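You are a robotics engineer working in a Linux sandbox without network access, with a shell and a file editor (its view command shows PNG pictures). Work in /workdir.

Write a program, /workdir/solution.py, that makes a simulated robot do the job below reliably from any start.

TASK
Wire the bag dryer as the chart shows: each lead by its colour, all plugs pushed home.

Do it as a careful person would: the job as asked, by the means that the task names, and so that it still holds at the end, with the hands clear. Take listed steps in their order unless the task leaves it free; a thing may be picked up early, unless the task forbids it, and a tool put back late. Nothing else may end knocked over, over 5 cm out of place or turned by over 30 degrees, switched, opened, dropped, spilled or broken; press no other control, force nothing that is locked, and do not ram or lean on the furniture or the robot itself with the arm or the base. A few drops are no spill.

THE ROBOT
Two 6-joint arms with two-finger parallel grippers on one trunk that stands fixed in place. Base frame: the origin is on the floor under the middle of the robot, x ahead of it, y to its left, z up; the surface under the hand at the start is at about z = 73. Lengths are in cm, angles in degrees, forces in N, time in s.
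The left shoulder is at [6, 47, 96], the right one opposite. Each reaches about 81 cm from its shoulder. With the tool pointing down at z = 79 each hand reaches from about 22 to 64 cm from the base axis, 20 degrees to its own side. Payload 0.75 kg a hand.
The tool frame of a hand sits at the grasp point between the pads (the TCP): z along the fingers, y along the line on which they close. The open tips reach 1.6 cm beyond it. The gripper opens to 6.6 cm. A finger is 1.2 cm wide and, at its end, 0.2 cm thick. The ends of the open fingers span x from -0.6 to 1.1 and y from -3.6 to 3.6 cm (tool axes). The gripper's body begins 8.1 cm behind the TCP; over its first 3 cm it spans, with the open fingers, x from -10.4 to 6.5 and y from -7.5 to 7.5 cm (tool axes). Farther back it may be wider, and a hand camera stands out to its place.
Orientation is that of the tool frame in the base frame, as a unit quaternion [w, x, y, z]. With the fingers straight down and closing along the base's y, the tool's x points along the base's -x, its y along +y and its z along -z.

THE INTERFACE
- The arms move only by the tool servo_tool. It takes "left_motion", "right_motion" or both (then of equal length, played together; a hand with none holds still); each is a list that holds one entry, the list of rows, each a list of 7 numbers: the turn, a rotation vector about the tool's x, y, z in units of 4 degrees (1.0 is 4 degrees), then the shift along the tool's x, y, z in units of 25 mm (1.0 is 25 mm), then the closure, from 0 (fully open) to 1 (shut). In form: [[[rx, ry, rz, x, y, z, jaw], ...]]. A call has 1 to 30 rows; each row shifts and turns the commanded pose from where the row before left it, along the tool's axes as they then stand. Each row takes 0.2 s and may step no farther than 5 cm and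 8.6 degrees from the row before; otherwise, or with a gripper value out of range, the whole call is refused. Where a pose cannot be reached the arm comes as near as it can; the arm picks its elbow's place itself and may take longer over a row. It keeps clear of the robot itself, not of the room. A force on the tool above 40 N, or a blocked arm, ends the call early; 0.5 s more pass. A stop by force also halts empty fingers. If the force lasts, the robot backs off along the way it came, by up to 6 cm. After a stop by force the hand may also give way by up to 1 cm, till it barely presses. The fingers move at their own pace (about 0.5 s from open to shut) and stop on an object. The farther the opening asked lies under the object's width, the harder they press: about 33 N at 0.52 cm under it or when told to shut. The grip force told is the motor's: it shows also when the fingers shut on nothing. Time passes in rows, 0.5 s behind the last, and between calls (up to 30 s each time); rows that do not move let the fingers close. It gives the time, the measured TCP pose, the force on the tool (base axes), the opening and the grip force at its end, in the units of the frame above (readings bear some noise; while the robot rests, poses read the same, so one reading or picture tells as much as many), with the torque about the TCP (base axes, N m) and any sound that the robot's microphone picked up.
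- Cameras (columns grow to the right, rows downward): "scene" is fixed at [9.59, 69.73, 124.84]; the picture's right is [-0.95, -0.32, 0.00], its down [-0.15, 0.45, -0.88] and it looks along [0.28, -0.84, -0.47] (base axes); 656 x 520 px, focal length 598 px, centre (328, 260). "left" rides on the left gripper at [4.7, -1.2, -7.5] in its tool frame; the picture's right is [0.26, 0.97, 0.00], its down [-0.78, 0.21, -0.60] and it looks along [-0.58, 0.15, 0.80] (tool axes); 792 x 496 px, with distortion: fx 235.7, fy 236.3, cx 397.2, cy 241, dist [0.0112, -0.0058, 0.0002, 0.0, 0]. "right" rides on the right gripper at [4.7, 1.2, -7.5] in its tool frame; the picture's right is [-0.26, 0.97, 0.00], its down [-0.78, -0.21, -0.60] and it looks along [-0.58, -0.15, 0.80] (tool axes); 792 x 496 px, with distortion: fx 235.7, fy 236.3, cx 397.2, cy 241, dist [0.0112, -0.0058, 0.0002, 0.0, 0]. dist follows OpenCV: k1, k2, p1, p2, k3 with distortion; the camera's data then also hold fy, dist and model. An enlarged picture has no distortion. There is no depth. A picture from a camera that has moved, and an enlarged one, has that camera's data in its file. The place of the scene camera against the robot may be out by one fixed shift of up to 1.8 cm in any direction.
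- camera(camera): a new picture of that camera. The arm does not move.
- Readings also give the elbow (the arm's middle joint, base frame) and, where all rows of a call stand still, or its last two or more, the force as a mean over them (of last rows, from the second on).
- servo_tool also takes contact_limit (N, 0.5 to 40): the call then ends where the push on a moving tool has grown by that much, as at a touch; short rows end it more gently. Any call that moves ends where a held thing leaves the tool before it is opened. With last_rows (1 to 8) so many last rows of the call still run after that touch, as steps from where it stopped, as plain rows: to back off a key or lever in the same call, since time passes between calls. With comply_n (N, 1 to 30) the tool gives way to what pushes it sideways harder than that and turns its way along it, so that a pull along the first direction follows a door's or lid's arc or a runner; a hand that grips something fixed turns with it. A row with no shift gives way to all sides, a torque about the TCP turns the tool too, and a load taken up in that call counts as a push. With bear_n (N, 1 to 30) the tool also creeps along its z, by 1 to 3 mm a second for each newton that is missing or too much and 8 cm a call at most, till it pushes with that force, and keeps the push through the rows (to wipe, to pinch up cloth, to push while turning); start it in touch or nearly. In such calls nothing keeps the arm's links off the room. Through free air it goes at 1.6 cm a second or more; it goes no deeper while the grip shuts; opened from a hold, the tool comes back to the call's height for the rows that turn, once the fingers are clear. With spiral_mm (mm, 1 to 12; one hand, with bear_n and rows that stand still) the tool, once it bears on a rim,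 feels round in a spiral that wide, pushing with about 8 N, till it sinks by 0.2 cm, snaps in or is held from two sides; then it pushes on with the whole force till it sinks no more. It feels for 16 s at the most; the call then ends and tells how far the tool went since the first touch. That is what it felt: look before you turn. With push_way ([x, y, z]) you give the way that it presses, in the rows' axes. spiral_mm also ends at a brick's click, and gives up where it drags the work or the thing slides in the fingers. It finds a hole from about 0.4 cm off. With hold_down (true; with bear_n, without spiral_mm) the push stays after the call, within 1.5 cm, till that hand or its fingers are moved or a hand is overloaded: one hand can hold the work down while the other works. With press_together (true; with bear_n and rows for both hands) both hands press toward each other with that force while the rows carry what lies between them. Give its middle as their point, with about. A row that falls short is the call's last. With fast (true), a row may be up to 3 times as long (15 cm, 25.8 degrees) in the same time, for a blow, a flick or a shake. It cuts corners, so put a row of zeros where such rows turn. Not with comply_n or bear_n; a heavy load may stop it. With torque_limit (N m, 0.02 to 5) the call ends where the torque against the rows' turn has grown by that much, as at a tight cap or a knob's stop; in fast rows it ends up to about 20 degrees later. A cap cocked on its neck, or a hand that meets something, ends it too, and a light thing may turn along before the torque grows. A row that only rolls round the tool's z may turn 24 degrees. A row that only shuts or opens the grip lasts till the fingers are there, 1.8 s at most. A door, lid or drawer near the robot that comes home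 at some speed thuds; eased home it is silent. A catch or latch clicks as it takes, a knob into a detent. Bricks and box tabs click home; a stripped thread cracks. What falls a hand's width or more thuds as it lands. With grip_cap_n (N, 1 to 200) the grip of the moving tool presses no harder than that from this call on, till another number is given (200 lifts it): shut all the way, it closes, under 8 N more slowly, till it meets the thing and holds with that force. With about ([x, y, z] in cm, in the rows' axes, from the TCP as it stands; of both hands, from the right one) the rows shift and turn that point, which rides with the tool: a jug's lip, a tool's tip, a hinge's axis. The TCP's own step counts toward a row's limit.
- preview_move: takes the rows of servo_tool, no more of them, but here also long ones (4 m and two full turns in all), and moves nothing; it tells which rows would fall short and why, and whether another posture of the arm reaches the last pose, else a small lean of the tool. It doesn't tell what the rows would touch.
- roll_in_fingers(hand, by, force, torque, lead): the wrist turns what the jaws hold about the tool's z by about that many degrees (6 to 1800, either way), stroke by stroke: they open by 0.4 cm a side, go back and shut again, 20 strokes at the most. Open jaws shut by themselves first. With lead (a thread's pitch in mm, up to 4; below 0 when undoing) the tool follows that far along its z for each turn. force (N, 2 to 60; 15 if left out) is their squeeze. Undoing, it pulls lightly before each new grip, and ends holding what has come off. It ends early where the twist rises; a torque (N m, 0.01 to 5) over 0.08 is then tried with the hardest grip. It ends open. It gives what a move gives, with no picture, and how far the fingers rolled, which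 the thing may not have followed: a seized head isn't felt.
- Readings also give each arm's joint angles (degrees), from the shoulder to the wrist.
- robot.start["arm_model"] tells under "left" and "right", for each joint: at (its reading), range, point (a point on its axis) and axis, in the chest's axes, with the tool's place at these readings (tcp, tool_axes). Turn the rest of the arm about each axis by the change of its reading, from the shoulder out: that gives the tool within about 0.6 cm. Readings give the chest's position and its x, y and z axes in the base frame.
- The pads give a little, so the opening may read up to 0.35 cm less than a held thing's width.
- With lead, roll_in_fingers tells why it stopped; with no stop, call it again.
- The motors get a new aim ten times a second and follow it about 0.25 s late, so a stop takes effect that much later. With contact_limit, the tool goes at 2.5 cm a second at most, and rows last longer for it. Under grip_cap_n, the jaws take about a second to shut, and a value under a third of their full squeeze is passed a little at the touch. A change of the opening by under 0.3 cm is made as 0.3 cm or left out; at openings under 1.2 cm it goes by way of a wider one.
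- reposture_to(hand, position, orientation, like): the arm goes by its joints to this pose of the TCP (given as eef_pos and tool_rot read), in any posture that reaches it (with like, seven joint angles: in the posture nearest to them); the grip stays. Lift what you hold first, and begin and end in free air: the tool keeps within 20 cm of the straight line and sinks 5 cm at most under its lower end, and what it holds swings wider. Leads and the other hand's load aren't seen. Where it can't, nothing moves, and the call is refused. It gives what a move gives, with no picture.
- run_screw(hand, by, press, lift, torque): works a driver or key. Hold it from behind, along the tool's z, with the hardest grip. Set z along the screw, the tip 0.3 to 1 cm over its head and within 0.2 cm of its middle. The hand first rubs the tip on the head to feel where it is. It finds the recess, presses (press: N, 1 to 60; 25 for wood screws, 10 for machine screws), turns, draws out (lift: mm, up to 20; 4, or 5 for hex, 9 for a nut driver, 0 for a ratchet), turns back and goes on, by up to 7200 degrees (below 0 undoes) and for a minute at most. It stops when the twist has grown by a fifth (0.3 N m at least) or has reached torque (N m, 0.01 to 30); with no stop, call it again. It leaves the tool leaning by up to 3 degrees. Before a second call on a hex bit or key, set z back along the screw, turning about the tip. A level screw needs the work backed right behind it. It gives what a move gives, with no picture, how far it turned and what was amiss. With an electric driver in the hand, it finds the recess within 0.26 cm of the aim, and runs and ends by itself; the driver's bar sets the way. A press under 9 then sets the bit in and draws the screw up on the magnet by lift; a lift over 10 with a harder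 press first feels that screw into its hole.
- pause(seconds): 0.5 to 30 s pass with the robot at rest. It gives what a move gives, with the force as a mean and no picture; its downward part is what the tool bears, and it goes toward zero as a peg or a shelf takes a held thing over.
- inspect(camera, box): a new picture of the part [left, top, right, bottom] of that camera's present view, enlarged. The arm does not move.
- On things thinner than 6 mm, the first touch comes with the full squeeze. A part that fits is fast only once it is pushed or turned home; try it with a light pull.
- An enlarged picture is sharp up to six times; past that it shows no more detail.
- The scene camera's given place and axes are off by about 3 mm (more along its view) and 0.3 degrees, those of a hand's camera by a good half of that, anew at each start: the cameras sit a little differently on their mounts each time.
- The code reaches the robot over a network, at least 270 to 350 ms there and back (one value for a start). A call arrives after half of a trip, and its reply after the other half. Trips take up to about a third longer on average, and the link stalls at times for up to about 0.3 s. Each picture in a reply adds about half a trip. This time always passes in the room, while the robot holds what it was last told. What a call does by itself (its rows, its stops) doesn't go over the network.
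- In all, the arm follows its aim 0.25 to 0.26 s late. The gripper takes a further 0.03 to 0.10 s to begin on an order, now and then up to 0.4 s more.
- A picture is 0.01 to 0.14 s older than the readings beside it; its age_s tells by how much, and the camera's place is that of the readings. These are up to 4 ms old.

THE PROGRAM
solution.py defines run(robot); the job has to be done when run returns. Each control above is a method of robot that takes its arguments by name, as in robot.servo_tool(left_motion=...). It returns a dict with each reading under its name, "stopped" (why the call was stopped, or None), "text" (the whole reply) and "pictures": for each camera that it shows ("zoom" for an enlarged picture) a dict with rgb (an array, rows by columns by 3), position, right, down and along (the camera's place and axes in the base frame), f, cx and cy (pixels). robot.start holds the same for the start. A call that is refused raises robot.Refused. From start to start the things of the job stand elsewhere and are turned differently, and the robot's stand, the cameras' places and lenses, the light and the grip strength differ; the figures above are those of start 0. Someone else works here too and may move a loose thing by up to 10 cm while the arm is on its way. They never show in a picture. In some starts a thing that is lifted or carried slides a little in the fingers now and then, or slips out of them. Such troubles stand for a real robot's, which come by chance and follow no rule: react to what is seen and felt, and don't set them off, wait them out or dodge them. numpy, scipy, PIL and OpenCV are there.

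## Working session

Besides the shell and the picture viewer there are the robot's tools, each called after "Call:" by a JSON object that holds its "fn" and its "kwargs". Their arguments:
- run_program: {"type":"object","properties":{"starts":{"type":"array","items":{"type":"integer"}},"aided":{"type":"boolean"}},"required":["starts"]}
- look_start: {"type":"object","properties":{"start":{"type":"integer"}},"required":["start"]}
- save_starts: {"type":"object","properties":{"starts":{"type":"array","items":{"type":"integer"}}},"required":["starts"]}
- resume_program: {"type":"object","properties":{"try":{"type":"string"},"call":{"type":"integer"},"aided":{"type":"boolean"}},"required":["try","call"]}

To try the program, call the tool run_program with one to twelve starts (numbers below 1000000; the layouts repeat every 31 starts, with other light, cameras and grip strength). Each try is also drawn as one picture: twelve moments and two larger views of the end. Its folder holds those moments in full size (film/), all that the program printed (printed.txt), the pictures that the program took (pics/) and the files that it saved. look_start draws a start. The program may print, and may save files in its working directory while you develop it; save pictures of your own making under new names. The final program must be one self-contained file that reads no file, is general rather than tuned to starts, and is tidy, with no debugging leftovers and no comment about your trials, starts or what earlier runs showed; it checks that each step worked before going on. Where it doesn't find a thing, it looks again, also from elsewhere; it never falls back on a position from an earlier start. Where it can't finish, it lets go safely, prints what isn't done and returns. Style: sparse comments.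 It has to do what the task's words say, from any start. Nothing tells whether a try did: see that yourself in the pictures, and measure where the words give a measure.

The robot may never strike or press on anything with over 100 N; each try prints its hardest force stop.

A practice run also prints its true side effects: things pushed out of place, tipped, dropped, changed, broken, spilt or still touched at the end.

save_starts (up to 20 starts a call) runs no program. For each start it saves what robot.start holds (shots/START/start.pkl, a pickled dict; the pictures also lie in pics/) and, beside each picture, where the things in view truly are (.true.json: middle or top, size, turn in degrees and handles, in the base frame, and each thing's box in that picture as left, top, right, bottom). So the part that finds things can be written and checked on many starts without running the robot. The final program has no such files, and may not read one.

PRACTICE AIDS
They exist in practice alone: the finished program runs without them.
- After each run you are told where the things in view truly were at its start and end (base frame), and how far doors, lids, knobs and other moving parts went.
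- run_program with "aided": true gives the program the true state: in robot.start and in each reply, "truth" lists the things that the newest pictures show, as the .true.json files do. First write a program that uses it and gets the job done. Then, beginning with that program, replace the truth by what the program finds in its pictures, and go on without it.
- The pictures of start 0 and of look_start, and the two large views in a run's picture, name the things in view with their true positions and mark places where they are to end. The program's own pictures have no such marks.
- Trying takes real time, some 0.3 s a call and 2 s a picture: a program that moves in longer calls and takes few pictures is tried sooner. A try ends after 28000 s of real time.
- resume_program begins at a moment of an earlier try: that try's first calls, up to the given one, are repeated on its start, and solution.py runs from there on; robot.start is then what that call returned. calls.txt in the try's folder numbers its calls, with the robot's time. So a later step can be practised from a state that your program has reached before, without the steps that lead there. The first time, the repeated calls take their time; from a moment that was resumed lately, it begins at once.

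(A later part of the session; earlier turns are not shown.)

Call:
{"fn": "run_program", "kwargs": {"starts": [10,25,4,21,27,28,3,18], "aided": true}}

```text
start 10: the program ran to its end; ended at 583 s after 393 calls; force stops 0; side effects: none; picture: runs/018_start10/film.png
truly, at the start (base frame, cm): red lead middle [24.1, 8.8, 73.2]; red plug middle [30.8, -7.6, 73.6], turned -108.0 degrees; red plug middle [39.1, 18.1, 73.6], turned -108.0 degrees; white lead middle [33.1, 0.8, 73.3]; white plug middle [42.9, -5.2, 73.6], turned -79.0 degrees; white plug middle [39.9, 10.0, 73.6], turned -79.0 degrees; yellow lead middle [28.5, -28.5, 73.3]; yellow plug middle [36.3, -20.3, 73.6], turned -87.0 degrees; yellow plug middle [37.1, -35.8, 73.6], turned -87.0 degrees; blue lead middle [28.0, -26.4, 73.2]; blue plug middle [41.7, -15.3, 73.6], turned -101.0 degrees; blue plug middle [36.6, -41.8, 73.6], turned -101.0 degrees; wiring chart middle [71.9, -10.0, 86.3], turned -90.0 degrees
truly, at the end (base frame, cm): red lead middle [34.9, 7.4, 74.7]; red plug middle [46.5, -4.0, 77.3], turned -90.0 degrees; red plug middle [46.6, 18.5, 77.2], turned -90.0 degrees; white lead middle [38.3, -1.1, 75.8]; white plug middle [46.8, -8.0, 77.2], turned -90.0 degrees; white plug middle [46.8, 5.8, 77.2], turned -90.0 degrees; yellow lead middle [38.4, -19.8, 76.1]; yellow plug middle [46.6, -12.0, 77.2], turned -90.0 degrees; yellow plug middle [46.6, -27.5, 77.2], turned -90.0 degrees; blue lead middle [35.2, -28.7, 74.6]; blue plug middle [46.6, -16.0, 77.3], turned -90.0 degrees; blue plug middle [46.6, -41.0, 77.2], turned -90.0 degrees
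 0.9
[346] approach [-0.88  0.13  0.15]
[347] approach [-0.26 -0.02  0.1 ]
[348] approach [-0.29 -0.14 -0.1 ]
[349] approach [-0.19  0.04 -0.04]
[350] touch [0.14 0.01 0.01]
[351] feel 3 [0.19 0.   0.02] [-2.8 -1.3  0.6]
[352] feel 6 [ 0.33 -0.01  0.01] [-5.5  0.7  1. ]
[353] feel 9 [0.48 0.01 0.01] [-9.6  -0.69 -1.  ]
[354] push 10 [-0.48  0.   -0.  ] 0.04 [-8.1  1.4 -1.7]
[355] push 13 [-0.35  0.    0.02] 0.26 [-11.9    1.31  -0.6 ]
[356] !! None ['heard: snap']
[356] push 16 [ 0.02 -0.05  0.07] 0.56 [-13.1    3.21  -3.4 ]
[357] push 18 [ 0.03 -0.04  0.07] 0.3 [-19.1   -1.69  -0.1 ]
[362] measure [0.07 5.99 3.95] [ 0.87 -0.44  1.4 ] 1.0
[362] RESULT 1 True -0.07
[362] plan 2.64 right -1 [ 0. 35.  0.] [ 0. -0.  0.]
[366] travel right True [0.55 0.42] [ 14.   6. 140.  86.  -8. -79.]
[368] measure [ -0.07 -30.94   4.01] [ 0.23  0.05 -0.23] 0.86
[368] RESULT blower True 0.07
[368] plan 0.39 right 1 [ 0. 25.  0.] [ 0. -0.  0.]
[371] travel right True [0.29 0.75] [ 35.  16. 121. -34.  27.  59.]
[373] measure [ -0.06 -17.47   4.05] [0.08 0.21 0.78] 1.0
[373] RESULT drying plate True 0.06
[373] plan 0.68 right 1 [ 0. 25.  0.] [ 0. -0.  0.]
[374] travel right False [0.35 0.37] [ 48.  27. 102. -33.  38.  67.]
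[376] measure [ 0.09 -6.01  3.92] [ 0.23 -0.37  0.94] 1.0
[376] RESULT 4 True -0.09
[376] plan 0.78 right 1 [ 0. 25.  0.] [ 0. -0.  0.]
[377] travel right False [0.25 0.3 ] [ 51.  31.  94. -30.  43.  67.]
[379] measure [ 0.01 -2.    4.01] [ 0.1  -0.09  1.34] 0.93
[379] RESULT 3 True -0.01
[379] plan 0.88 right 1 [ 0. 25.  0.] [ 0. -0.  0.]
[380] travel right False [0.23 0.35] [ 54.  36.  84. -29.  48.  67.]
[382] measure [-0.03  1.99  4.03] [0.12 0.1  0.69] 0.99
[382] RESULT 2 True 0.03
[382] plan 0.98 right 1 [ 0. 25.  0.] [ 0. -0.  0.]
[383] travel right False [0.25 0.17] [ 57.  42.  74. -28.  53.  67.]
[385] measure [0.08 5.98 3.94] [ 0.84 -0.48  1.43] 0.97
[385] RESULT 1 True -0.08
[385] plan 0.93 left 1 [ 0. 25.  0.] [ 0. -0.  0.]
[386] travel right False [0.58 1.13] [ 30. -14. 120.  -2.  73.  27.]
[387] travel left False [0.31 0.81] [ 55.  38.  80. -24.  51.  68.]
[389] measure [-0.05 15.77  4.03] [-0.17  0.18 -0.  ] 0.97
[389] RESULT bag counter True 0.05
[389] plan 0.61 left 1 [ 0. 25.  0.] [ 0. -0.  0.]
[390] travel left False [0.19 0.33] [ 44.  23. 108. -28.  36.  66.]
[392] measure [-0.05 28.44  4.02] [-0.05  0.04 -1.1 ] 0.91
[392] RESULT paste warmer True 0.05
[393] travel left False [0.3  0.59] [ 27. -14. 121.   3.  73.  25.]
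All plugs are home.

start 25: the program ran to its end; ended at 578 s after 378 calls; force stops 0; side effects: none; picture: runs/018_start25/film.png
truly, at the start (base frame, cm): red lead middle [26.7, 6.3, 73.2]; red plug middle [35.3, -9.1, 73.6], turned -101.0 degrees; red plug middle [40.3, 17.4, 73.6], turned -101.0 degrees; white lead middle [27.7, 1.6, 73.3]; white plug middle [38.4, -2.5, 73.6], turned -68.0 degrees; white plug middle [32.6, 11.9, 73.6], turned -68.0 degrees; yellow lead middle [25.4, -22.1, 73.6]; yellow plug middle [36.3, -18.3, 73.6], turned -111.0 degrees; yellow plug middle [30.2, -31.7, 73.7], turned -108.0 degrees; blue lead middle [27.7, -29.6, 73.2]; blue plug middle [36.4, -14.4, 73.6], turned -83.0 degrees; blue plug middle [41.1, -41.1, 73.6], turned -81.0 degrees; wiring chart middle [72.0, -10.4, 86.3], turned -90.0 degrees
truly, at the end (base frame, cm): red lead middle [35.0, 7.0, 74.7]; red plug middle [46.6, -4.0, 77.2], turned -90.0 degrees; red plug middle [46.6, 18.5, 77.2], turned -90.0 degrees; white lead middle [38.3, -1.0, 76.0]; white plug middle [46.8, -8.0, 77.2], turned -90.0 degrees; white plug middle [46.8, 5.8, 77.2], turned -90.0 degrees; yellow lead middle [38.4, -19.8, 76.2]; yellow plug middle [46.5, -12.0, 77.3], turned -90.0 degrees; yellow plug middle [46.6, -27.5, 77.2], turned -90.0 degrees; blue lead middle [35.3, -28.2, 74.7]; blue plug middle [46.6, -16.0, 77.2], turned -90.0 degrees; blue plug middle [46.6, -41.0, 77.2], turned -90.0 degrees
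9  1.7 ]
[336] measure [-2.24 -2.09  3.69] [-0.41  0.76 -0.26] 0.83
[337] approach [-0.96 -0.07 -0.19]
[338] approach [-0.46 -0.02  0.1 ]
[339] approach [-0.4   0.04  0.01]
[340] touch [ 0.21  0.01 -0.  ]
[341] feel 3 [ 0.28  0.01 -0.02] [-3.4  -0.08 -0.3 ]
[342] feel 6 [ 0.45  0.03 -0.01] [-4.89  1.74 -4.4 ]
[343] push 10 [-0.47 -0.01 -0.  ] 0.54 [-8.2   0.16 -2.8 ]
[344] push 13 [-0.3   0.   -0.01] 0.22 [-11.6    0.18  -2.7 ]
[345] !! None ['heard: snap']
[345] push 16 [ 0.06 -0.04  0.  ] 0.35 [-10.37   4.57  -5.7 ]
[346] push 18 [ 0.11 -0.03 -0.02] 0.33 [-18.7    0.73  -2.4 ]
[351] measure [ 0.05 -2.03  3.99] [-0.22 -0.05 -3.45] 0.8
[351] RESULT 3 True -0.05
[351] plan 2.22 right 1 [ 0. 35.  0.] [ 0. -0.  0.]
[353] travel right False [0.18 0.46] [ 12.   7. 139. -95.   9. 106.]
[355] measure [  0.01 -30.97   3.99] [ -0.08  -0.09 -10.13] 0.82
[355] RESULT blower True -0.01
[355] plan 0.39 right 1 [ 0. 25.  0.] [ 0. -0.  0.]
[356] travel right False [0.19 0.34] [ 33.  15. 120. -30.  28.  60.]
[358] measure [ -0.07 -17.48   4.05] [0.47 0.14 0.05] 0.97
[358] RESULT drying plate True 0.07
[358] plan 0.67 right 1 [ 0. 25.  0.] [ 0. -0.  0.]
[359] travel right False [0.08 0.37] [ 46.  26. 102. -28.  40.  68.]
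[361] measure [ 0.06 -6.02  3.93] [0.05 0.03 0.45] 1.0
[361] RESULT 4 True -0.06
[361] plan 0.77 right 1 [ 0. 25.  0.] [ 0. -0.  0.]
[362] travel right False [0.2 0.3] [ 50.  30.  94. -27.  44.  69.]
[364] measure [ 0.07 -2.04  3.97] [-0.09 -0.13 -1.9 ] 0.96
[364] RESULT 3 True -0.07
[364] plan 0.87 right 1 [ 0. 25.  0.] [ 0. -0.  0.]
[365] travel right False [0.1  0.23] [ 53.  35.  84. -25.  49.  69.]
[367] measure [-0.02  2.    4.03] [-0.13  0.08  0.96] 0.96
[367] RESULT 2 True 0.02
[367] plan 0.97 right 1 [ 0. 25.  0.] [ 0. -0.  0.]
[368] travel right False [0.11 0.28] [ 56.  42.  73. -24.  55.  69.]
[370] measure [0.09 5.97 3.92] [ 0.16  0.07 -0.18] 1.0
[370] RESULT 1 True -0.09
[370] plan 0.93 left 1 [ 0. 25.  0.] [ 0. -0.  0.]
[371] travel right False [0.73 1.3 ] [ 28. -15. 120.   1.  75.  28.]
[372] travel left False [0.35 0.71] [ 55.  39.  79. -26.  51.  74.]
[374] measure [-0.04 15.78  4.02] [-0.26  0.12  0.09] 0.94
[374] RESULT bag counter True 0.04
[374] plan 0.62 left 1 [ 0. 25.  0.] [ 0. -0.  0.]
[375] travel left False [0.24 0.3 ] [ 45.  23. 107. -30.  35.  72.]
[377] measure [-0.03 28.43  4.02] [-0.05  0.02 -0.17] 0.95
[377] RESULT paste warmer True 0.03
[378] travel left False [0.34 0.67] [ 28. -14. 120.   1.  73.  31.]
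All plugs are home.

start 4: the program ran to its end; ended at 534 s after 349 calls; force stops 0; side effects: none; picture: runs/018_start4/film.png
truly, at the start (base frame, cm): red lead middle [29.3, 25.6, 73.2]; red plug middle [42.2, 13.7, 73.6], turned -83.0 degrees; red plug middle [38.7, 40.4, 73.6], turned -82.0 degrees; white lead middle [29.0, 26.9, 73.5]; white plug middle [34.4, 18.6, 73.6], turned -94.0 degrees; white plug middle [40.1, 32.1, 73.6], turned -102.0 degrees; yellow lead middle [31.8, -2.5, 73.3]; yellow plug middle [42.2, 1.9, 73.6], turned -110.0 degrees; yellow plug middle [36.9, -12.6, 73.6], turned -110.0 degrees; blue lead middle [28.6, -6.4, 73.2]; blue plug middle [37.5, 8.8, 73.6], turned -80.0 degrees; blue plug middle [42.1, -17.8, 73.6], turned -80.0 degrees; wiring chart middle [71.9, 10.0, 86.3], turned -90.0 degrees
truly, at the end (base frame, cm): red lead middle [34.8, 27.3, 74.6]; red plug middle [46.6, 16.0, 77.2], turned -90.0 degrees; red plug middle [46.6, 38.5, 77.2], turned -90.0 degrees; white lead middle [38.3, 18.9, 75.9]; white plug middle [46.8, 12.0, 77.2], turned -90.0 degrees; white plug middle [46.8, 25.8, 77.2], turned -90.0 degrees; yellow lead middle [38.4, 0.2, 76.2]; yellow plug middle [46.6, 8.0, 77.3], turned -90.0 degrees; yellow plug middle [46.6, -7.5, 77.2], turned -90.0 degrees; blue lead middle [35.3, -8.1, 74.5]; blue plug middle [46.6, 4.0, 77.2], turned -90.0 degrees; blue plug middle [46.6, -21.0, 77.2], turned -90.0 degrees
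2  3.1 ]
[308] feel 9 [ 0.43 -0.03  0.09] [-10.81   1.11   2.3 ]
[309] push 10 [-0.56 -0.    0.  ] 0.1 [-13.51   1.29   0.3 ]
[310] push 13 [-0.53  0.02 -0.04] 0.25 [-13.3    0.39   1.8 ]
[311] push 16 [-0.5   0.02 -0.03] 0.23 [-15.8   -0.13   0.5 ]
[312] push 18 [-0.44  0.04 -0.02] 0.09 [-19.41   0.84  -0.6 ]
[313] push 20 [-0.38  0.02 -0.02] 0.21 [-22.71   1.31  -0.4 ]
[314] push 22 [-0.23  0.04 -0.02] 0.54 [-19.3   -0.36  -4.8 ]
[315] !! None ['heard: snap']
[315] push 24 [ 0.02  0.05 -0.05] 0.09 [-23.52   2.    -4.4 ]
[316] push 26 [ 0.03  0.03 -0.06] 0.33 [-27.66   7.37  -1.5 ]
[321] measure [ 0.02 -1.99  4.02] [-0.1  -0.18 -0.68] 0.92
[321] RESULT 3 True -0.02
[321] plan 0.87 left 1 [ 0. 35.  0.] [ 0. -0.  0.]
[323] travel left False [0.13 0.46] [ 18.   8. 138. -92.  11. 107.]
[325] measure [-0.02 28.43  4.01] [-0.05  0.12 -0.85] 0.89
[325] RESULT paste warmer True 0.02
[325] plan 0.43 left 1 [ 0. 25.  0.] [ 0. -0.  0.]
[326] travel left False [0.14 0.27] [ 36.  17. 118. -31.  29.  61.]
[328] measure [-0.05 15.77  4.03] [-0.19  0.14 -0.39] 0.98
[328] RESULT bag counter True 0.05
[328] plan 0.67 left 1 [ 0. 25.  0.] [ 0. -0.  0.]
[329] travel left False [0.19 0.24] [ 47.  27. 102. -29.  39.  68.]
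[331] measure [-0.02  6.01  3.97] [-0.04  0.35  1.33] 0.94
[331] RESULT 1 True 0.02
[331] plan 0.77 left 1 [ 0. 25.  0.] [ 0. -0.  0.]
[332] travel left False [0.12 0.23] [ 50.  31.  94. -28.  43.  68.]
[334] measure [-0.02  2.    4.03] [-0.06  0.09 -0.1 ] 0.99
[334] RESULT 2 True 0.02
[334] plan 0.87 left 1 [ 0. 25.  0.] [ 0. -0.  0.]
[335] travel left False [0.11 0.23] [ 53.  36.  84. -26.  48.  68.]
[337] measure [ 0.02 -1.96  4.01] [ 0.02 -0.08  0.59] 0.98
[337] RESULT 3 True -0.02
[337] plan 0.97 left 1 [ 0. 25.  0.] [ 0. -0.  0.]
[338] travel left False [0.21 0.32] [ 56.  42.  74. -25.  54.  68.]
[340] measure [ 0.04 -5.97  3.96] [-0.06  0.28 -0.09] 0.99
[340] RESULT 4 True -0.04
[340] plan 0.89 right 1 [ 0. 25.  0.] [ 0. -0.  0.]
[341] travel left False [0.49 1.17] [ 28. -14. 120.   1.  74.  27.]
[342] travel right False [0.59 0.87] [ 55.  37.  84. -28.  48.  75.]
[344] measure [ -0.05 -17.48   4.04] [0.23 0.16 0.67] 1.0
[344] RESULT drying plate True 0.05
[344] plan 0.6 right 1 [ 0. 30.  0.] [ 0. -0.  0.]
[346] travel right False [0.35 0.5 ] [ 45.  20. 116. -45.  29.  85.]
[348] measure [ -0.05 -30.98   4.01] [ 0.21  0.04 -0.17] 0.84
[348] RESULT blower True 0.05
[349] travel right False [0.19 0.42] [ 29. -14. 120.   1.  73.  31.]
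All plugs are home.

start 21: the program ran to its end; ended at 534 s after 364 calls; force stops 0; side effects: none; picture: runs/018_start21/film.png
truly, at the start (base frame, cm): red lead middle [23.4, 23.2, 73.2]; red plug middle [36.0, 10.8, 73.6], turned -84.0 degrees; red plug middle [33.4, 37.7, 73.6], turned -84.0 degrees; white lead middle [29.8, 18.4, 73.3]; white plug middle [41.1, 16.2, 73.6], turned -59.0 degrees; white plug middle [33.0, 29.4, 73.6], turned -59.0 degrees; yellow lead middle [28.1, -6.5, 73.3]; yellow plug middle [38.4, -1.1, 73.6], turned -106.0 degrees; yellow plug middle [33.6, -16.0, 73.6], turned -105.0 degrees; blue lead middle [27.6, -7.8, 73.3]; blue plug middle [39.2, 5.9, 73.6], turned -87.0 degrees; blue plug middle [38.9, -21.0, 73.6], turned -92.0 degrees; wiring chart middle [70.0, 10.5, 86.3], turned -85.0 degrees
truly, at the end (base frame, cm): red lead middle [35.0, 26.9, 74.7]; red plug middle [46.5, 16.0, 77.2], turned -90.0 degrees; red plug middle [46.5, 38.5, 77.2], turned -90.0 degrees; white lead middle [38.3, 18.9, 76.0]; white plug middle [46.8, 12.0, 77.2], turned -90.0 degrees; white plug middle [46.8, 25.8, 77.2], turned -90.0 degrees; yellow lead middle [38.4, -0.2, 75.6]; yellow plug middle [46.6, 8.0, 77.2], turned -90.0 degrees; yellow plug middle [46.5, -7.5, 77.2], turned -90.0 degrees; blue lead middle [36.8, -6.6, 74.9]; blue plug middle [46.6, 4.0, 77.2], turned -90.0 degrees; blue plug middle [46.5, -21.0, 77.2], turned -91.0 degrees
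 3.95] [0.23 1.17 0.53] 0.58
[317] approach [-0.81  0.04 -0.04]
[318] approach [-0.55  0.01 -0.12]
[319] approach [-0.29 -0.02 -0.01]
[320] touch [ 0.16 -0.02  0.01]
[321] feel 3 [ 0.18 -0.03  0.  ] [-7.68  2.96  3.4 ]
[322] feel 6 [ 0.23 -0.02 -0.01] [-11.16   4.99   4.9 ]
[323] feel 9 [0.66 0.01 0.08] [-5.31 -0.76 -3.1 ]
[324] push 10 [-0.49  0.   -0.03] 0.14 [-9.09  0.97 -1.1 ]
[325] push 13 [-0.36  0.05 -0.03] 0.26 [-12.41  -1.3   -1.6 ]
[326] !! None ['heard: snap']
[326] push 16 [ 0.08  0.03 -0.03] 0.36 [-13.82  -2.39  -4.9 ]
[327] push 18 [ 0.1   0.03 -0.05] 0.25 [-18.9    0.65   1.4 ]
[332] measure [0.01 1.99 4.02] [-0.11 -0.01 -0.72] 1.0
[332] RESULT 2 True -0.01
[332] plan 0.95 left -1 [ 0. 35.  0.] [ 0. -0.  0.]
[336] travel left True [0.27 0.38] [ 17.   6. 140.  94. -12. -73.]
[338] measure [ 0.01 28.44  3.98] [-0.33 -0.16  0.03] 0.84
[338] RESULT paste warmer True -0.01
[338] plan 0.42 left 1 [ 0. 25.  0.] [ 0. -0.  0.]
[341] travel left True [0.33 0.55] [ 34.  15. 120. -25.  26.  62.]
[343] measure [-0.05 15.77  4.03] [-0.24  0.13  0.63] 0.97
[343] RESULT bag counter True 0.05
[343] plan 0.67 left 1 [ 0. 25.  0.] [ 0. -0.  0.]
[344] travel left False [0.2 0.6] [ 45.  24. 104. -24.  36.  69.]
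[346] measure [-0.03  6.01  3.97] [0.23 0.29 1.17] 0.98
[346] RESULT 1 True 0.03
[346] plan 0.77 left 1 [ 0. 25.  0.] [ 0. -0.  0.]
[347] travel left False [0.38 0.58] [ 49.  29.  96. -23.  41.  70.]
[349] measure [-0.02  2.01  4.03] [-0.07  0.05 -0.78] 0.98
[349] RESULT 2 True 0.02
[349] plan 0.87 left 1 [ 0. 25.  0.] [ 0. -0.  0.]
[350] travel left False [0.16 0.27] [ 52.  34.  87. -21.  45.  70.]
[352] measure [ 0.01 -1.97  4.01] [-0.21 -0.11 -0.42] 0.93
[352] RESULT 3 True -0.01
[352] plan 0.97 left 1 [ 0. 25.  0.] [ 0. -0.  0.]
[353] travel left False [0.25 0.46] [ 55.  40.  76. -19.  51.  70.]
[355] measure [ 0.08 -5.96  3.92] [-0.37 -0.05  0.4 ] 1.0
[355] RESULT 4 True -0.08
[355] plan 0.9 right 1 [ 0. 25.  0.] [ 0. -0.  0.]
[356] travel left False [0.74 1.35] [ 27. -15. 120.   6.  72.  27.]
[357] travel right False [0.51 0.75] [ 55.  37.  83. -29.  50.  70.]
[359] measure [ -0.07 -17.48   4.05] [0.53 0.11 0.65] 0.98
[359] RESULT drying plate True 0.07
[359] plan 0.61 right 1 [ 0. 30.  0.] [ 0. -0.  0.]
[361] travel right False [0.32 0.41] [ 45.  20. 115. -45.  31.  79.]
[363] measure [  0.   -30.97   3.99] [-0.24 -0.1   0.44] 0.7
[363] RESULT blower True -0.0
[364] travel right False [0.28 0.19] [ 28. -15. 121.  -2.  75.  28.]
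All plugs are home.

start 27: the program ran to its end; ended at 568 s after 361 calls; force stops 0; side effects: none; picture: runs/018_start27/film.png
truly, at the start (base frame, cm): red lead middle [26.3, 13.9, 73.2]; red plug middle [35.8, -1.0, 73.6], turned -98.0 degrees; red plug middle [39.3, 25.7, 73.6], turned -97.0 degrees; white lead middle [35.8, 29.5, 73.4]; white plug middle [39.5, 18.7, 73.6], turned -118.0 degrees; white plug middle [46.9, 32.2, 73.6], turned -118.0 degrees; yellow lead middle [34.7, -10.3, 73.3]; yellow plug middle [44.9, -5.5, 73.6], turned -108.0 degrees; yellow plug middle [40.1, -20.2, 73.6], turned -108.0 degrees; blue lead middle [42.5, -14.7, 73.3]; blue plug middle [44.1, 0.4, 73.6], turned -85.0 degrees; blue plug middle [46.4, -26.5, 73.6], turned -85.0 degrees
truly, at the end (base frame, cm): red lead middle [39.9, 22.4, 74.7]; red plug middle [51.6, 11.0, 77.2], turned -90.0 degrees; red plug middle [51.6, 33.5, 77.2], turned -90.0 degrees; white lead middle [43.4, 13.9, 75.7]; white plug middle [51.8, 7.0, 77.2], turned -90.0 degrees; white plug middle [51.8, 20.8, 77.2], turned -90.0 degrees; yellow lead middle [43.5, -5.3, 75.8]; yellow plug middle [51.6, 3.0, 77.2], turned -90.0 degrees; yellow plug middle [51.6, -12.5, 77.2], turned -89.0 degrees; blue lead middle [45.2, -12.0, 75.4]; blue plug middle [51.5, -0.9, 77.2], turned -92.0 degrees; blue plug middle [51.6, -26.0, 77.2], turned -90.0 degrees
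.1   -0.03] 1.0
[311] room 1.76
[316] down [ 0.06 -0.04  0.07] [ 0.8 -2.2  0. ]
[320] measure [-2.54 -2.    3.83] [ 0.22 -0.68 -0.08] 0.93
[321] approach [-1.06 -0.02 -0.2 ]
[322] approach [-0.49  0.18 -0.13]
[323] approach [-0.32 -0.03 -0.06]
[324] touch [ 0.15 -0.03  0.01]
[325] feel 3 [ 0.22 -0.01  0.03] [-4.7   1.71  0.6 ]
[326] feel 6 [ 0.47 -0.03  0.02] [-7.5   1.32  0.  ]
[327] push 10 [-0.32 -0.03  0.03] 0.34 [-12.29   3.42   0.7 ]
[328] !! None ['heard: snap']
[328] push 13 [-0.04 -0.06  0.04] 0.39 [-16.1    2.23  -1.3 ]
[329] push 16 [-0.03 -0.07  0.03] 0.51 [-23.79   6.15   2.6 ]
[334] measure [-0.   -2.    4.02] [ 0.03  0.1  -0.08] 0.91
[334] RESULT 3 True 0.0
[334] plan 0.24 left 1 [ 0. 25.  0.] [ 0. -0.  0.]
[336] travel left False [0.34 0.8 ] [ 23.  18. 116. -24.  25.  41.]
[338] measure [-0.03 28.43  4.01] [-0.09 -0.02 -0.69] 0.96
[338] RESULT paste warmer True 0.03
[338] plan 0.56 left 1 [ 0. 25.  0.] [ 0. -0.  0.]
[339] travel left False [0.45 0.73] [ 38.  27. 100. -29.  37.  58.]
[341] measure [-0.03 15.77  4.02] [-0.13  0.1  -0.06] 0.99
[341] RESULT bag counter True 0.03
[341] plan 0.8 left 1 [ 0. 25.  0.] [ 0. -0.  0.]
[342] travel left False [0.26 0.51] [ 48.  38.  81. -28.  48.  63.]
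[344] measure [0.04 6.   3.96] [ 0.32  0.32 -0.27] 1.0
[344] RESULT 1 True -0.04
[344] plan 0.9 left 1 [ 0. 25.  0.] [ 0. -0.  0.]
[345] travel left False [0.35 0.55] [ 50.  44.  70. -27.  53.  63.]
[347] measure [-0.02  2.01  4.02] [-0.04  0.05 -0.16] 0.99
[347] RESULT 2 True 0.02
[347] plan 1.11 left 1 [ 0. 35.  0.] [ 0. -0.  0.]
[348] travel left False [0.23 0.32] [ 56.  48.  66. -40.  52.  75.]
[350] measure [-0.01 -1.99  4.02] [0.07 0.12 0.03] 0.94
[350] RESULT 3 True 0.01
[350] plan 1.3 right 1 [ 0. 35.  0.] [ 0. -0.  0.]
[351] travel left False [0.39 1.05] [ 30. -14. 121.  -3.  74.  29.]
[352] travel right False [0.35 0.75] [ 56.  51.  59. -35.  57.  77.]
[354] measure [ 0.02 -5.97  3.94] [-1.76  0.31  0.98] 0.97
[354] RESULT 4 True -0.02
[354] plan 0.76 right 1 [ 0. 25.  0.] [ 0. -0.  0.]
[355] travel right False [0.02 0.23] [ 45.  36.  84. -24.  47.  64.]
[357] measure [ -0.07 -17.48   4.05] [0.57 0.19 0.35] 0.99
[357] RESULT drying plate True 0.07
[357] plan 0.47 right 1 [ 0. 30.  0.] [ 0. -0.  0.]
[358] travel right False [0.16 0.23] [ 33.  22. 112. -38.  28.  67.]
[360] measure [ -0.03 -30.98   4.  ] [ 0.51 -0.06 -0.19] 0.88
[360] RESULT blower True 0.03
[361] travel right False [0.25 0.94] [ 28. -15. 121.   1.  75.  31.]
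All plugs are home.

start 28: the program ran to its end; ended at 593 s after 396 calls; force stops 0; side effects: none; picture: runs/018_start28/film.png
truly, at the start (base frame, cm): red lead middle [34.1, 12.2, 73.2]; red plug middle [46.6, -0.3, 73.6], turned -85.0 degrees; red plug middle [44.2, 26.6, 73.6], turned -85.0 degrees; white lead middle [36.5, 12.8, 73.3]; white plug middle [43.6, 3.8, 73.6], turned -99.0 degrees; white plug middle [46.1, 19.1, 73.6], turned -99.0 degrees; yellow lead middle [36.2, -14.4, 73.3]; yellow plug middle [47.4, -12.5, 73.6], turned -124.0 degrees; yellow plug middle [38.8, -25.4, 73.6], turned -124.0 degrees; blue lead middle [28.4, -18.5, 73.2]; blue plug middle [42.0, -7.2, 73.6], turned -100.0 degrees; blue plug middle [37.1, -33.8, 73.6], turned -100.0 degrees
truly, at the end (base frame, cm): red lead middle [40.0, 12.0, 74.6]; red plug middle [51.6, 1.0, 77.2], turned -90.0 degrees; red plug middle [51.6, 23.5, 77.2], turned -90.0 degrees; white lead middle [43.3, 3.9, 76.0]; white plug middle [51.8, -3.0, 77.2], turned -90.0 degrees; white plug middle [51.8, 10.8, 77.2], turned -90.0 degrees; yellow lead middle [43.4, -14.8, 76.0]; yellow plug middle [51.6, -7.0, 77.2], turned -90.0 degrees; yellow plug middle [51.6, -22.5, 77.2], turned -90.0 degrees; blue lead middle [40.3, -23.2, 74.5]; blue plug middle [51.6, -11.0, 77.2], turned -90.0 degrees; blue plug middle [51.6, -36.0, 77.2], turned -90.0 degrees
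] [0.32 0.12 0.19] 0.98
[349] RESULT 2 False 0.55
[349] === next reseat 2
[349] plan 1.1 right 1 [ 0. 35.  0.] [ 0. -0.  0.]
[351] travel right False [0.51 0.49] [ 53.  50.  65. -36.  51.  79.]
[353] measure [-0.56  1.99  4.03] [0.36 0.12 0.06] 0.84
[353] RESULT 2 False 0.56
[359] down [-0.08 -0.15 -0.15] [-0.4 -0.4  0.2]
[361] push 10 [-0.55  0.08 -0.  ] 0.14 [-9.6  -0.87  1.5 ]
[362] push 13 [-0.49  0.1   0.01] 0.44 [-10.69   2.24  -0.7 ]
[363] !! None ['heard: snap']
[363] push 16 [-0.18  0.14  0.03] 0.67 [-12.39   2.74  -1.5 ]
[364] push 18 [-0.04  0.17 -0.01] 0.43 [-21.41  -2.72   1.4 ]
[369] measure [-0.02  2.01  4.03] [ 0.03  0.12 -0.2 ] 0.92
[369] RESULT 2 True 0.02
[369] plan 0.73 right 1 [ 0. 30.  0.] [ 0. -0.  0.]
[371] travel right False [0.28 0.53] [ 18.  16. 123. -33.  17.  54.]
[373] measure [ -0.03 -30.97   4.01] [0.27 0.03 0.21] 0.82
[373] RESULT blower True 0.03
[373] plan 0.52 right 1 [ 0. 25.  0.] [ 0. -0.  0.]
[374] travel right False [0.2  0.74] [ 35.  26. 103. -26.  34.  61.]
[376] measure [ -0.07 -17.48   4.06] [0.07 0.27 0.41] 1.0
[376] RESULT drying plate True 0.07
[376] plan 0.8 right 1 [ 0. 25.  0.] [ 0. -0.  0.]
[377] travel right False [0.43 0.45] [ 46.  38.  81. -24.  48.  65.]
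[379] measure [ 0.03 -6.01  3.94] [-0.09  0.16  0.05] 1.0
[379] RESULT 4 True -0.03
[379] plan 0.9 right 1 [ 0. 25.  0.] [ 0. -0.  0.]
[380] travel right False [0.25 0.13] [ 49.  44.  70. -23.  53.  66.]
[382] measure [-0.02 -1.99  4.03] [-0.02  0.03  0.4 ] 0.96
[382] RESULT 3 True 0.02
[382] plan 1.1 right 1 [ 0. 30.  0.] [ 0. -0.  0.]
[383] travel right False [0.34 0.32] [ 53.  48.  63. -29.  55.  72.]
[385] measure [-0.    1.99  4.02] [ 0.02 -0.02  0.42] 0.96
[385] RESULT 2 True 0.0
[385] plan 1.28 left 1 [ 0. 35.  0.] [ 0. -0.  0.]
[386] travel right False [0.24 0.89] [ 27. -15. 121.   1.  74.  32.]
[387] travel left False [0.41 0.9 ] [ 56.  51.  59. -34.  56.  73.]
[389] measure [0.05 6.   3.96] [ 0.   -0.01  1.5 ] 0.92
[389] RESULT 1 True -0.05
[389] plan 0.8 left 1 [ 0. 25.  0.] [ 0. -0.  0.]
[390] travel left False [0.54 0.26] [ 47.  38.  82. -24.  47.  62.]
[392] measure [-0.03 15.78  4.02] [-0.08  0.1  -0.64] 0.98
[392] RESULT bag counter True 0.03
[392] plan 0.49 left 1 [ 0. 25.  0.] [ 0. -0.  0.]
[393] travel left False [0.15 0.4 ] [ 34.  25. 104. -25.  34.  54.]
[395] measure [-0.05 28.43  4.03] [0.02 0.13 0.29] 0.96
[395] RESULT paste warmer True 0.05
[396] travel left False [0.38 0.64] [ 27. -14. 120.   2.  75.  26.]
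All plugs are home.

start 3: the program ran to its end; ended at 598 s after 400 calls; force stops 0; side effects: none; picture: runs/018_start3/film.png
truly, at the start (base frame, cm): red lead middle [24.2, 18.4, 73.2]; red plug middle [31.4, 2.3, 73.6], turned -106.0 degrees; red plug middle [38.8, 28.3, 73.6], turned -106.0 degrees; white lead middle [25.9, 15.9, 73.3]; white plug middle [33.9, 7.6, 73.6], turned -93.0 degrees; white plug middle [34.8, 23.1, 73.6], turned -94.0 degrees; yellow lead middle [25.5, -16.9, 73.3]; yellow plug middle [30.7, -6.8, 73.6], turned -71.0 degrees; yellow plug middle [35.9, -21.4, 73.6], turned -71.0 degrees; blue lead middle [32.9, -10.4, 73.3]; blue plug middle [43.6, 4.8, 73.6], turned -92.0 degrees; blue plug middle [42.6, -22.2, 73.6], turned -92.0 degrees
truly, at the end (base frame, cm): red lead middle [35.0, 16.8, 74.6]; red plug middle [46.6, 6.0, 77.2], turned -90.0 degrees; red plug middle [46.6, 28.5, 77.2], turned -90.0 degrees; white lead middle [38.3, 8.9, 76.0]; white plug middle [46.8, 2.0, 77.2], turned -90.0 degrees; white plug middle [46.8, 15.8, 77.2], turned -90.0 degrees; yellow lead middle [38.6, -10.3, 75.5]; yellow plug middle [46.6, -2.0, 77.2], turned -90.0 degrees; yellow plug middle [46.6, -17.5, 77.2], turned -90.0 degrees; blue lead middle [36.6, -19.6, 75.0]; blue plug middle [46.6, -6.0, 77.2], turned -90.0 degrees; blue plug middle [46.6, -31.0, 77.2], turned -90.0 degrees

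[355] RESULT drying plate True 0.15
[358] down [-0.02  0.05  0.02] [-0.59 -1.1   1.2 ]
[360] push 10 [-0.08 -0.07 -0.03] 0.46 [-14.89  -1.27   3.9 ]
[361] push 13 [-0.08 -0.07 -0.04] 0.42 [-19.08  -4.29   5.1 ]
[362] push 16 [-0.07 -0.07 -0.03] 0.31 [-23.78  -3.41   5.4 ]
[363] push 18 [-0.07 -0.09 -0.03] 0.38 [-23.28  -3.61   2.4 ]
[364] push 20 [-0.06 -0.09 -0.04] 0.41 [-23.79  -2.11   4.7 ]
[365] push 22 [-0.05 -0.09 -0.04] 0.41 [-28.29  -3.23   5.1 ]
[366] push 24 [-0.03 -0.11 -0.04] 0.49 [-30.48  -4.74   7.1 ]
[367] push 26 [-0.02 -0.11 -0.06] 0.4 [-33.68  -4.36   7.7 ]
[372] measure [ -0.1  -17.45   4.07] [-0.44  0.42 -0.17] 1.0
[372] RESULT drying plate True 0.1
[372] plan 0.43 right 1 [ 0. 35.  0.] [ 0. -0.  0.]
[374] travel right False [0.41 0.84] [ 32.  11. 133. -70.  17. 101.]
[376] measure [ -0.03 -30.97   4.02] [0.18 0.08 0.91] 0.82
[376] RESULT blower True 0.03
[376] plan 0.63 right 1 [ 0. 25.  0.] [ 0. -0.  0.]
[377] travel right False [0.29 0.56] [ 45.  23. 107. -29.  36.  71.]
[379] measure [ -0.14 -17.47   4.08] [-0.41  0.48 -0.21] 0.99
[379] RESULT drying plate True 0.14
[379] plan 0.92 right 1 [ 0. 25.  0.] [ 0. -0.  0.]
[380] travel right False [0.23 0.33] [ 54.  38.  80. -24.  50.  72.]
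[382] measure [ 0.08 -6.01  3.93] [-0.18 -0.13  0.35] 1.0
[382] RESULT 4 True -0.08
[382] plan 1.02 right 1 [ 0. 25.  0.] [ 0. -0.  0.]
[383] travel right False [0.35 0.33] [ 57.  44.  68. -23.  55.  71.]
[385] measure [-0.04 -1.99  4.04] [-0.15  0.12  0.28] 0.97
[385] RESULT 3 True 0.04
[385] plan 1.03 left 1 [ 0. 25.  0.] [ 0. -0.  0.]
[386] travel right False [0.22 0.86] [ 28. -15. 121.   3.  72.  29.]
[387] travel left False [0.64 1.08] [ 59.  46.  66. -30.  57.  70.]
[389] measure [-0.    2.01  4.03] [-0.11 -0.   -1.53] 0.96
[389] RESULT 2 True 0.0
[389] plan 0.93 left 1 [ 0. 25.  0.] [ 0. -0.  0.]
[391] travel left False [0.22 0.77] [ 57.  39.  79. -32.  51.  71.]
[393] measure [0.08 6.   3.93] [0.02 0.09 0.37] 1.0
[393] RESULT 1 True -0.08
[393] plan 0.69 left 1 [ 0. 25.  0.] [ 0. -0.  0.]
[394] travel left False [0.25 0.2 ] [ 49.  26. 102. -35.  38.  70.]
[396] measure [-0.05 15.78  4.03] [-0.26  0.12 -0.2 ] 0.98
[396] RESULT bag counter True 0.05
[396] plan 0.37 left 1 [ 0. 25.  0.] [ 0. -0.  0.]
[397] travel left False [0.07 0.46] [ 35.  15. 122. -38.  26.  61.]
[399] measure [-0.07 28.43  4.04] [ 0.1   0.23 -0.83] 0.9
[399] RESULT paste warmer True 0.07
[400] travel left False [0.25 0.46] [ 30. -15. 121.  -5.  74.  28.]
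All plugs are home.

start 18: the program ran to its end; ended at 486 s after 316 calls; force stops 0; side effects: none; picture: runs/018_start18/film.png
truly, at the start (base frame, cm): red lead middle [29.2, 15.9, 73.2]; red plug middle [41.4, 3.2, 73.6], turned -86.0 degrees; red plug middle [39.6, 30.2, 73.6], turned -86.0 degrees; white lead middle [33.3, 20.2, 73.3]; white plug middle [39.6, 10.6, 73.6], turned -104.0 degrees; white plug middle [43.3, 25.7, 73.6], turned -104.0 degrees; yellow lead middle [29.1, -12.4, 73.3]; yellow plug middle [40.4, -11.2, 73.6], turned -128.0 degrees; yellow plug middle [30.9, -23.5, 73.6], turned -128.0 degrees; blue lead middle [23.5, -15.2, 73.2]; blue plug middle [35.1, -1.9, 73.6], turned -91.0 degrees; blue plug middle [34.6, -28.9, 73.6], turned -91.0 degrees
truly, at the end (base frame, cm): red lead middle [35.0, 16.9, 74.6]; red plug middle [46.6, 6.0, 77.2], turned -90.0 degrees; red plug middle [46.6, 28.5, 77.2], turned -90.0 degrees; white lead middle [38.3, 9.0, 76.0]; white plug middle [46.8, 2.0, 77.2], turned -90.0 degrees; white plug middle [46.8, 15.8, 77.2], turned -90.0 degrees; yellow lead middle [38.4, -9.8, 76.1]; yellow plug middle [46.6, -2.0, 77.3], turned -90.0 degrees; yellow plug middle [46.6, -17.5, 77.2], turned -90.0 degrees; blue lead middle [35.3, -18.4, 74.6]; blue plug middle [46.6, -6.0, 77.2], turned -90.0 degrees; blue plug middle [46.6, -31.0, 77.2], turned -90.0 degrees
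71] down [-0.03  0.09 -0.05] [-0.81  1.3   0.2 ]
[275] measure [-2.67  2.45  3.8 ] [0.08 0.7  0.52] 0.61
[276] approach [-0.89  0.06 -0.19]
[277] approach [-0.44 -0.03 -0.02]
[278] touch [ 0.05  0.   -0.03]
[279] feel 3 [ 0.13 -0.06  0.04] [-5.31  1.07  4.6 ]
[280] feel 6 [ 0.44 -0.02  0.14] [-5.5   0.57 -1.  ]
[281] push 10 [-0.62 -0.01 -0.  ] 0.51 [-7.8  -0.85 -2.  ]
[282] push 13 [-0.42 -0.01  0.  ] 0.59 [-12.39  -1.07  -1.1 ]
[283] !! None ['heard: snap']
[283] push 16 [-0.04 -0.02 -0.01] 0.51 [-12.89  -1.08  -2.4 ]
[284] push 18 [-0.01 -0.03 -0.01] 0.17 [-21.42   3.97  -1.4 ]
[289] measure [-0.01  2.    4.04] [-0.24 -0.02 -0.78] 1.0
[289] RESULT 2 True 0.01
[289] plan 0.36 left 1 [ 0. 25.  0.] [ 0. -0.  0.]
[291] travel left False [0.25 0.23] [ 34.  15. 122. -34.  27.  59.]
[293] measure [-0.05 28.43  4.03] [ 0.07  0.13 -0.84] 0.87
[293] RESULT paste warmer True 0.05
[293] plan 0.68 left 1 [ 0. 25.  0.] [ 0. -0.  0.]
[294] travel left False [0.27 0.24] [ 48.  26. 102. -32.  39.  68.]
[296] measure [-0.06 15.78  4.03] [-0.26  0.14 -0.25] 0.96
[296] RESULT bag counter True 0.06
[296] plan 0.92 left 1 [ 0. 25.  0.] [ 0. -0.  0.]
[297] travel left False [0.36 0.3 ] [ 55.  39.  78. -29.  51.  69.]
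[299] measure [0.08 6.03 3.93] [-0.32  0.15 -0.32] 1.0
[299] RESULT 1 True -0.08
[299] plan 1.02 left 1 [ 0. 25.  0.] [ 0. -0.  0.]
[300] travel left False [0.31 0.3 ] [ 58.  46.  66. -28.  58.  69.]
[302] measure [-0.02  2.01  4.04] [-0.23  0.09 -1.02] 0.96
[302] RESULT 2 True 0.02
[302] plan 1.03 right 1 [ 0. 25.  0.] [ 0. -0.  0.]
[303] travel left False [0.46 0.95] [ 29. -14. 120.  -2.  74.  28.]
[304] travel right False [0.4  0.82] [ 58.  45.  68. -25.  56.  70.]
[306] measure [ 0.06 -2.02  3.98] [-0.08 -0.15 -0.32] 1.0
[306] RESULT 3 True -0.06
[306] plan 0.93 right 1 [ 0. 25.  0.] [ 0. -0.  0.]
[307] travel right False [0.2  0.28] [ 56.  38.  80. -27.  49.  71.]
[309] measure [ 0.04 -6.01  3.95] [-0.15  0.2  -0.05] 1.0
[309] RESULT 4 True -0.04
[309] plan 0.64 right 1 [ 0. 25.  0.] [ 0. -0.  0.]
[310] travel right False [0.16 0.18] [ 46.  24. 106. -31.  36.  69.]
[312] measure [ -0.05 -17.48   4.04] [ 0.03  0.19 -0.77] 0.98
[312] RESULT drying plate True 0.05
[312] plan 0.43 right 1 [ 0. 35.  0.] [ 0. -0.  0.]
[313] travel right False [0.23 0.55] [ 33.  11. 132. -73.  18.  99.]
[315] measure [  0.   -30.97   3.99] [-0.   -0.06 -0.07] 0.79
[315] RESULT blower True -0.0
[316] travel right False [0.25 0.41] [ 29. -15. 121.  -0.  73.  28.]
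All plugs are home.
```

```bash
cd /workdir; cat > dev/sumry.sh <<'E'
#!/bin/bash
for d in /workdir/runs/$1_*; do echo "## $(basename $d)"; grep -E "=== next|plug for|RESULT.*(False|None)|Not done|Traceback|Error" $d/printed.txt | sed -E 's/=== next //; s/^\[([0-9]+)\] /\1:/' | tr '\n' ';'; echo; grep '!!' $d/printed.txt | grep -v "None \['heard: snap'\]" | cut -c1-200; echo "touches $(grep -c touch $d/printed.txt) maxF $(grep -E 'push|feel' $d/printed.txt | sed -E 's/.*\[ *(-?[0-9.]+) .*\]$/\1/' | sort -g | head -1)"; done
E
chmod +x dev/sumry.sh; dev/sumry.sh 018
```

```text
## 018_start10
29:connect drying plate;65:connect blower;97:connect 3;128:connect 4;172:connect bag counter;211:RESULT bag counter False 0.37;211:reseat bag counter;215:RESULT bag counter False 0.36;228:connect paste warmer;257:move_aside 2;272:connect 1;289:connect 2;315:connect 1;334:connect 1;
touches 10 maxF -31.6
## 018_start18
27:connect drying plate;59:connect blower;89:connect 4;120:connect 3;148:RESULT 3 False 0.42;148:reseat 3;152:RESULT 3 False 0.42;163:connect bag counter;194:connect paste warmer;222:move_aside 2;237:connect 1;266:connect 2;
touches 8 maxF -29.79
## 018_start21
29:connect drying plate;56:connect blower;112:connect 4;142:connect bag counter;173:RESULT bag counter False 0.35;173:reseat bag counter;177:RESULT bag counter False 0.32;190:connect paste warmer;228:connect 3;260:move_aside 2;274:connect 1;306:connect 2;
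touches 10 maxF -29.49
## 018_start25
24:connect drying plate;53:connect blower;109:connect bag counter;139:connect paste warmer;168:move_aside 2;185:connect 1;216:connect 2;white plug for 2: the plug is not seen in the fingers;233:connect 2;265:RESULT 2 False 0.83;265:reseat 2;269:RESULT 2 False 0.86;284:move_aside 3;298:connect 4;326:connect 3;
touches 10 maxF -31.45
## 018_start27
22:connect drying plate;39:connect drying plate;70:connect blower;99:connect bag counter;128:connect paste warmer;158:connect 2;187:connect 1;208:connect 1;235:connect 4;267:connect 3;286:connect 3;307:connect 3;
touches 8 maxF -26.6
## 018_start28
24:connect drying plate;55:connect blower;98:connect bag counter;141:connect paste warmer;171:move_aside 3;185:connect 4;215:connect 3;260:move_aside 2;277:connect 1;309:connect 2;349:RESULT 2 False 0.55;349:reseat 2;353:RESULT 2 False 0.56;
touches 12 maxF -30.99
## 018_start3
25:connect drying plate;42:connect drying plate;69:connect blower;101:connect 3;143:RESULT 3 False 0.29;143:reseat 3;147:RESULT 3 False 0.33;159:connect 4;189:connect bag counter;220:connect paste warmer;252:move_aside 2;266:connect 1;300:connect 2;352:reseat drying plate;
touches 9 maxF -33.68
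## 018_start4
27:connect drying plate;54:connect blower;81:connect bag counter;118:connect paste warmer;151:move_aside 1;168:connect 2;185:connect 2;217:connect 1;246:move_aside 3;259:connect 4;291:connect 3;
touches 8 maxF -28.61
```

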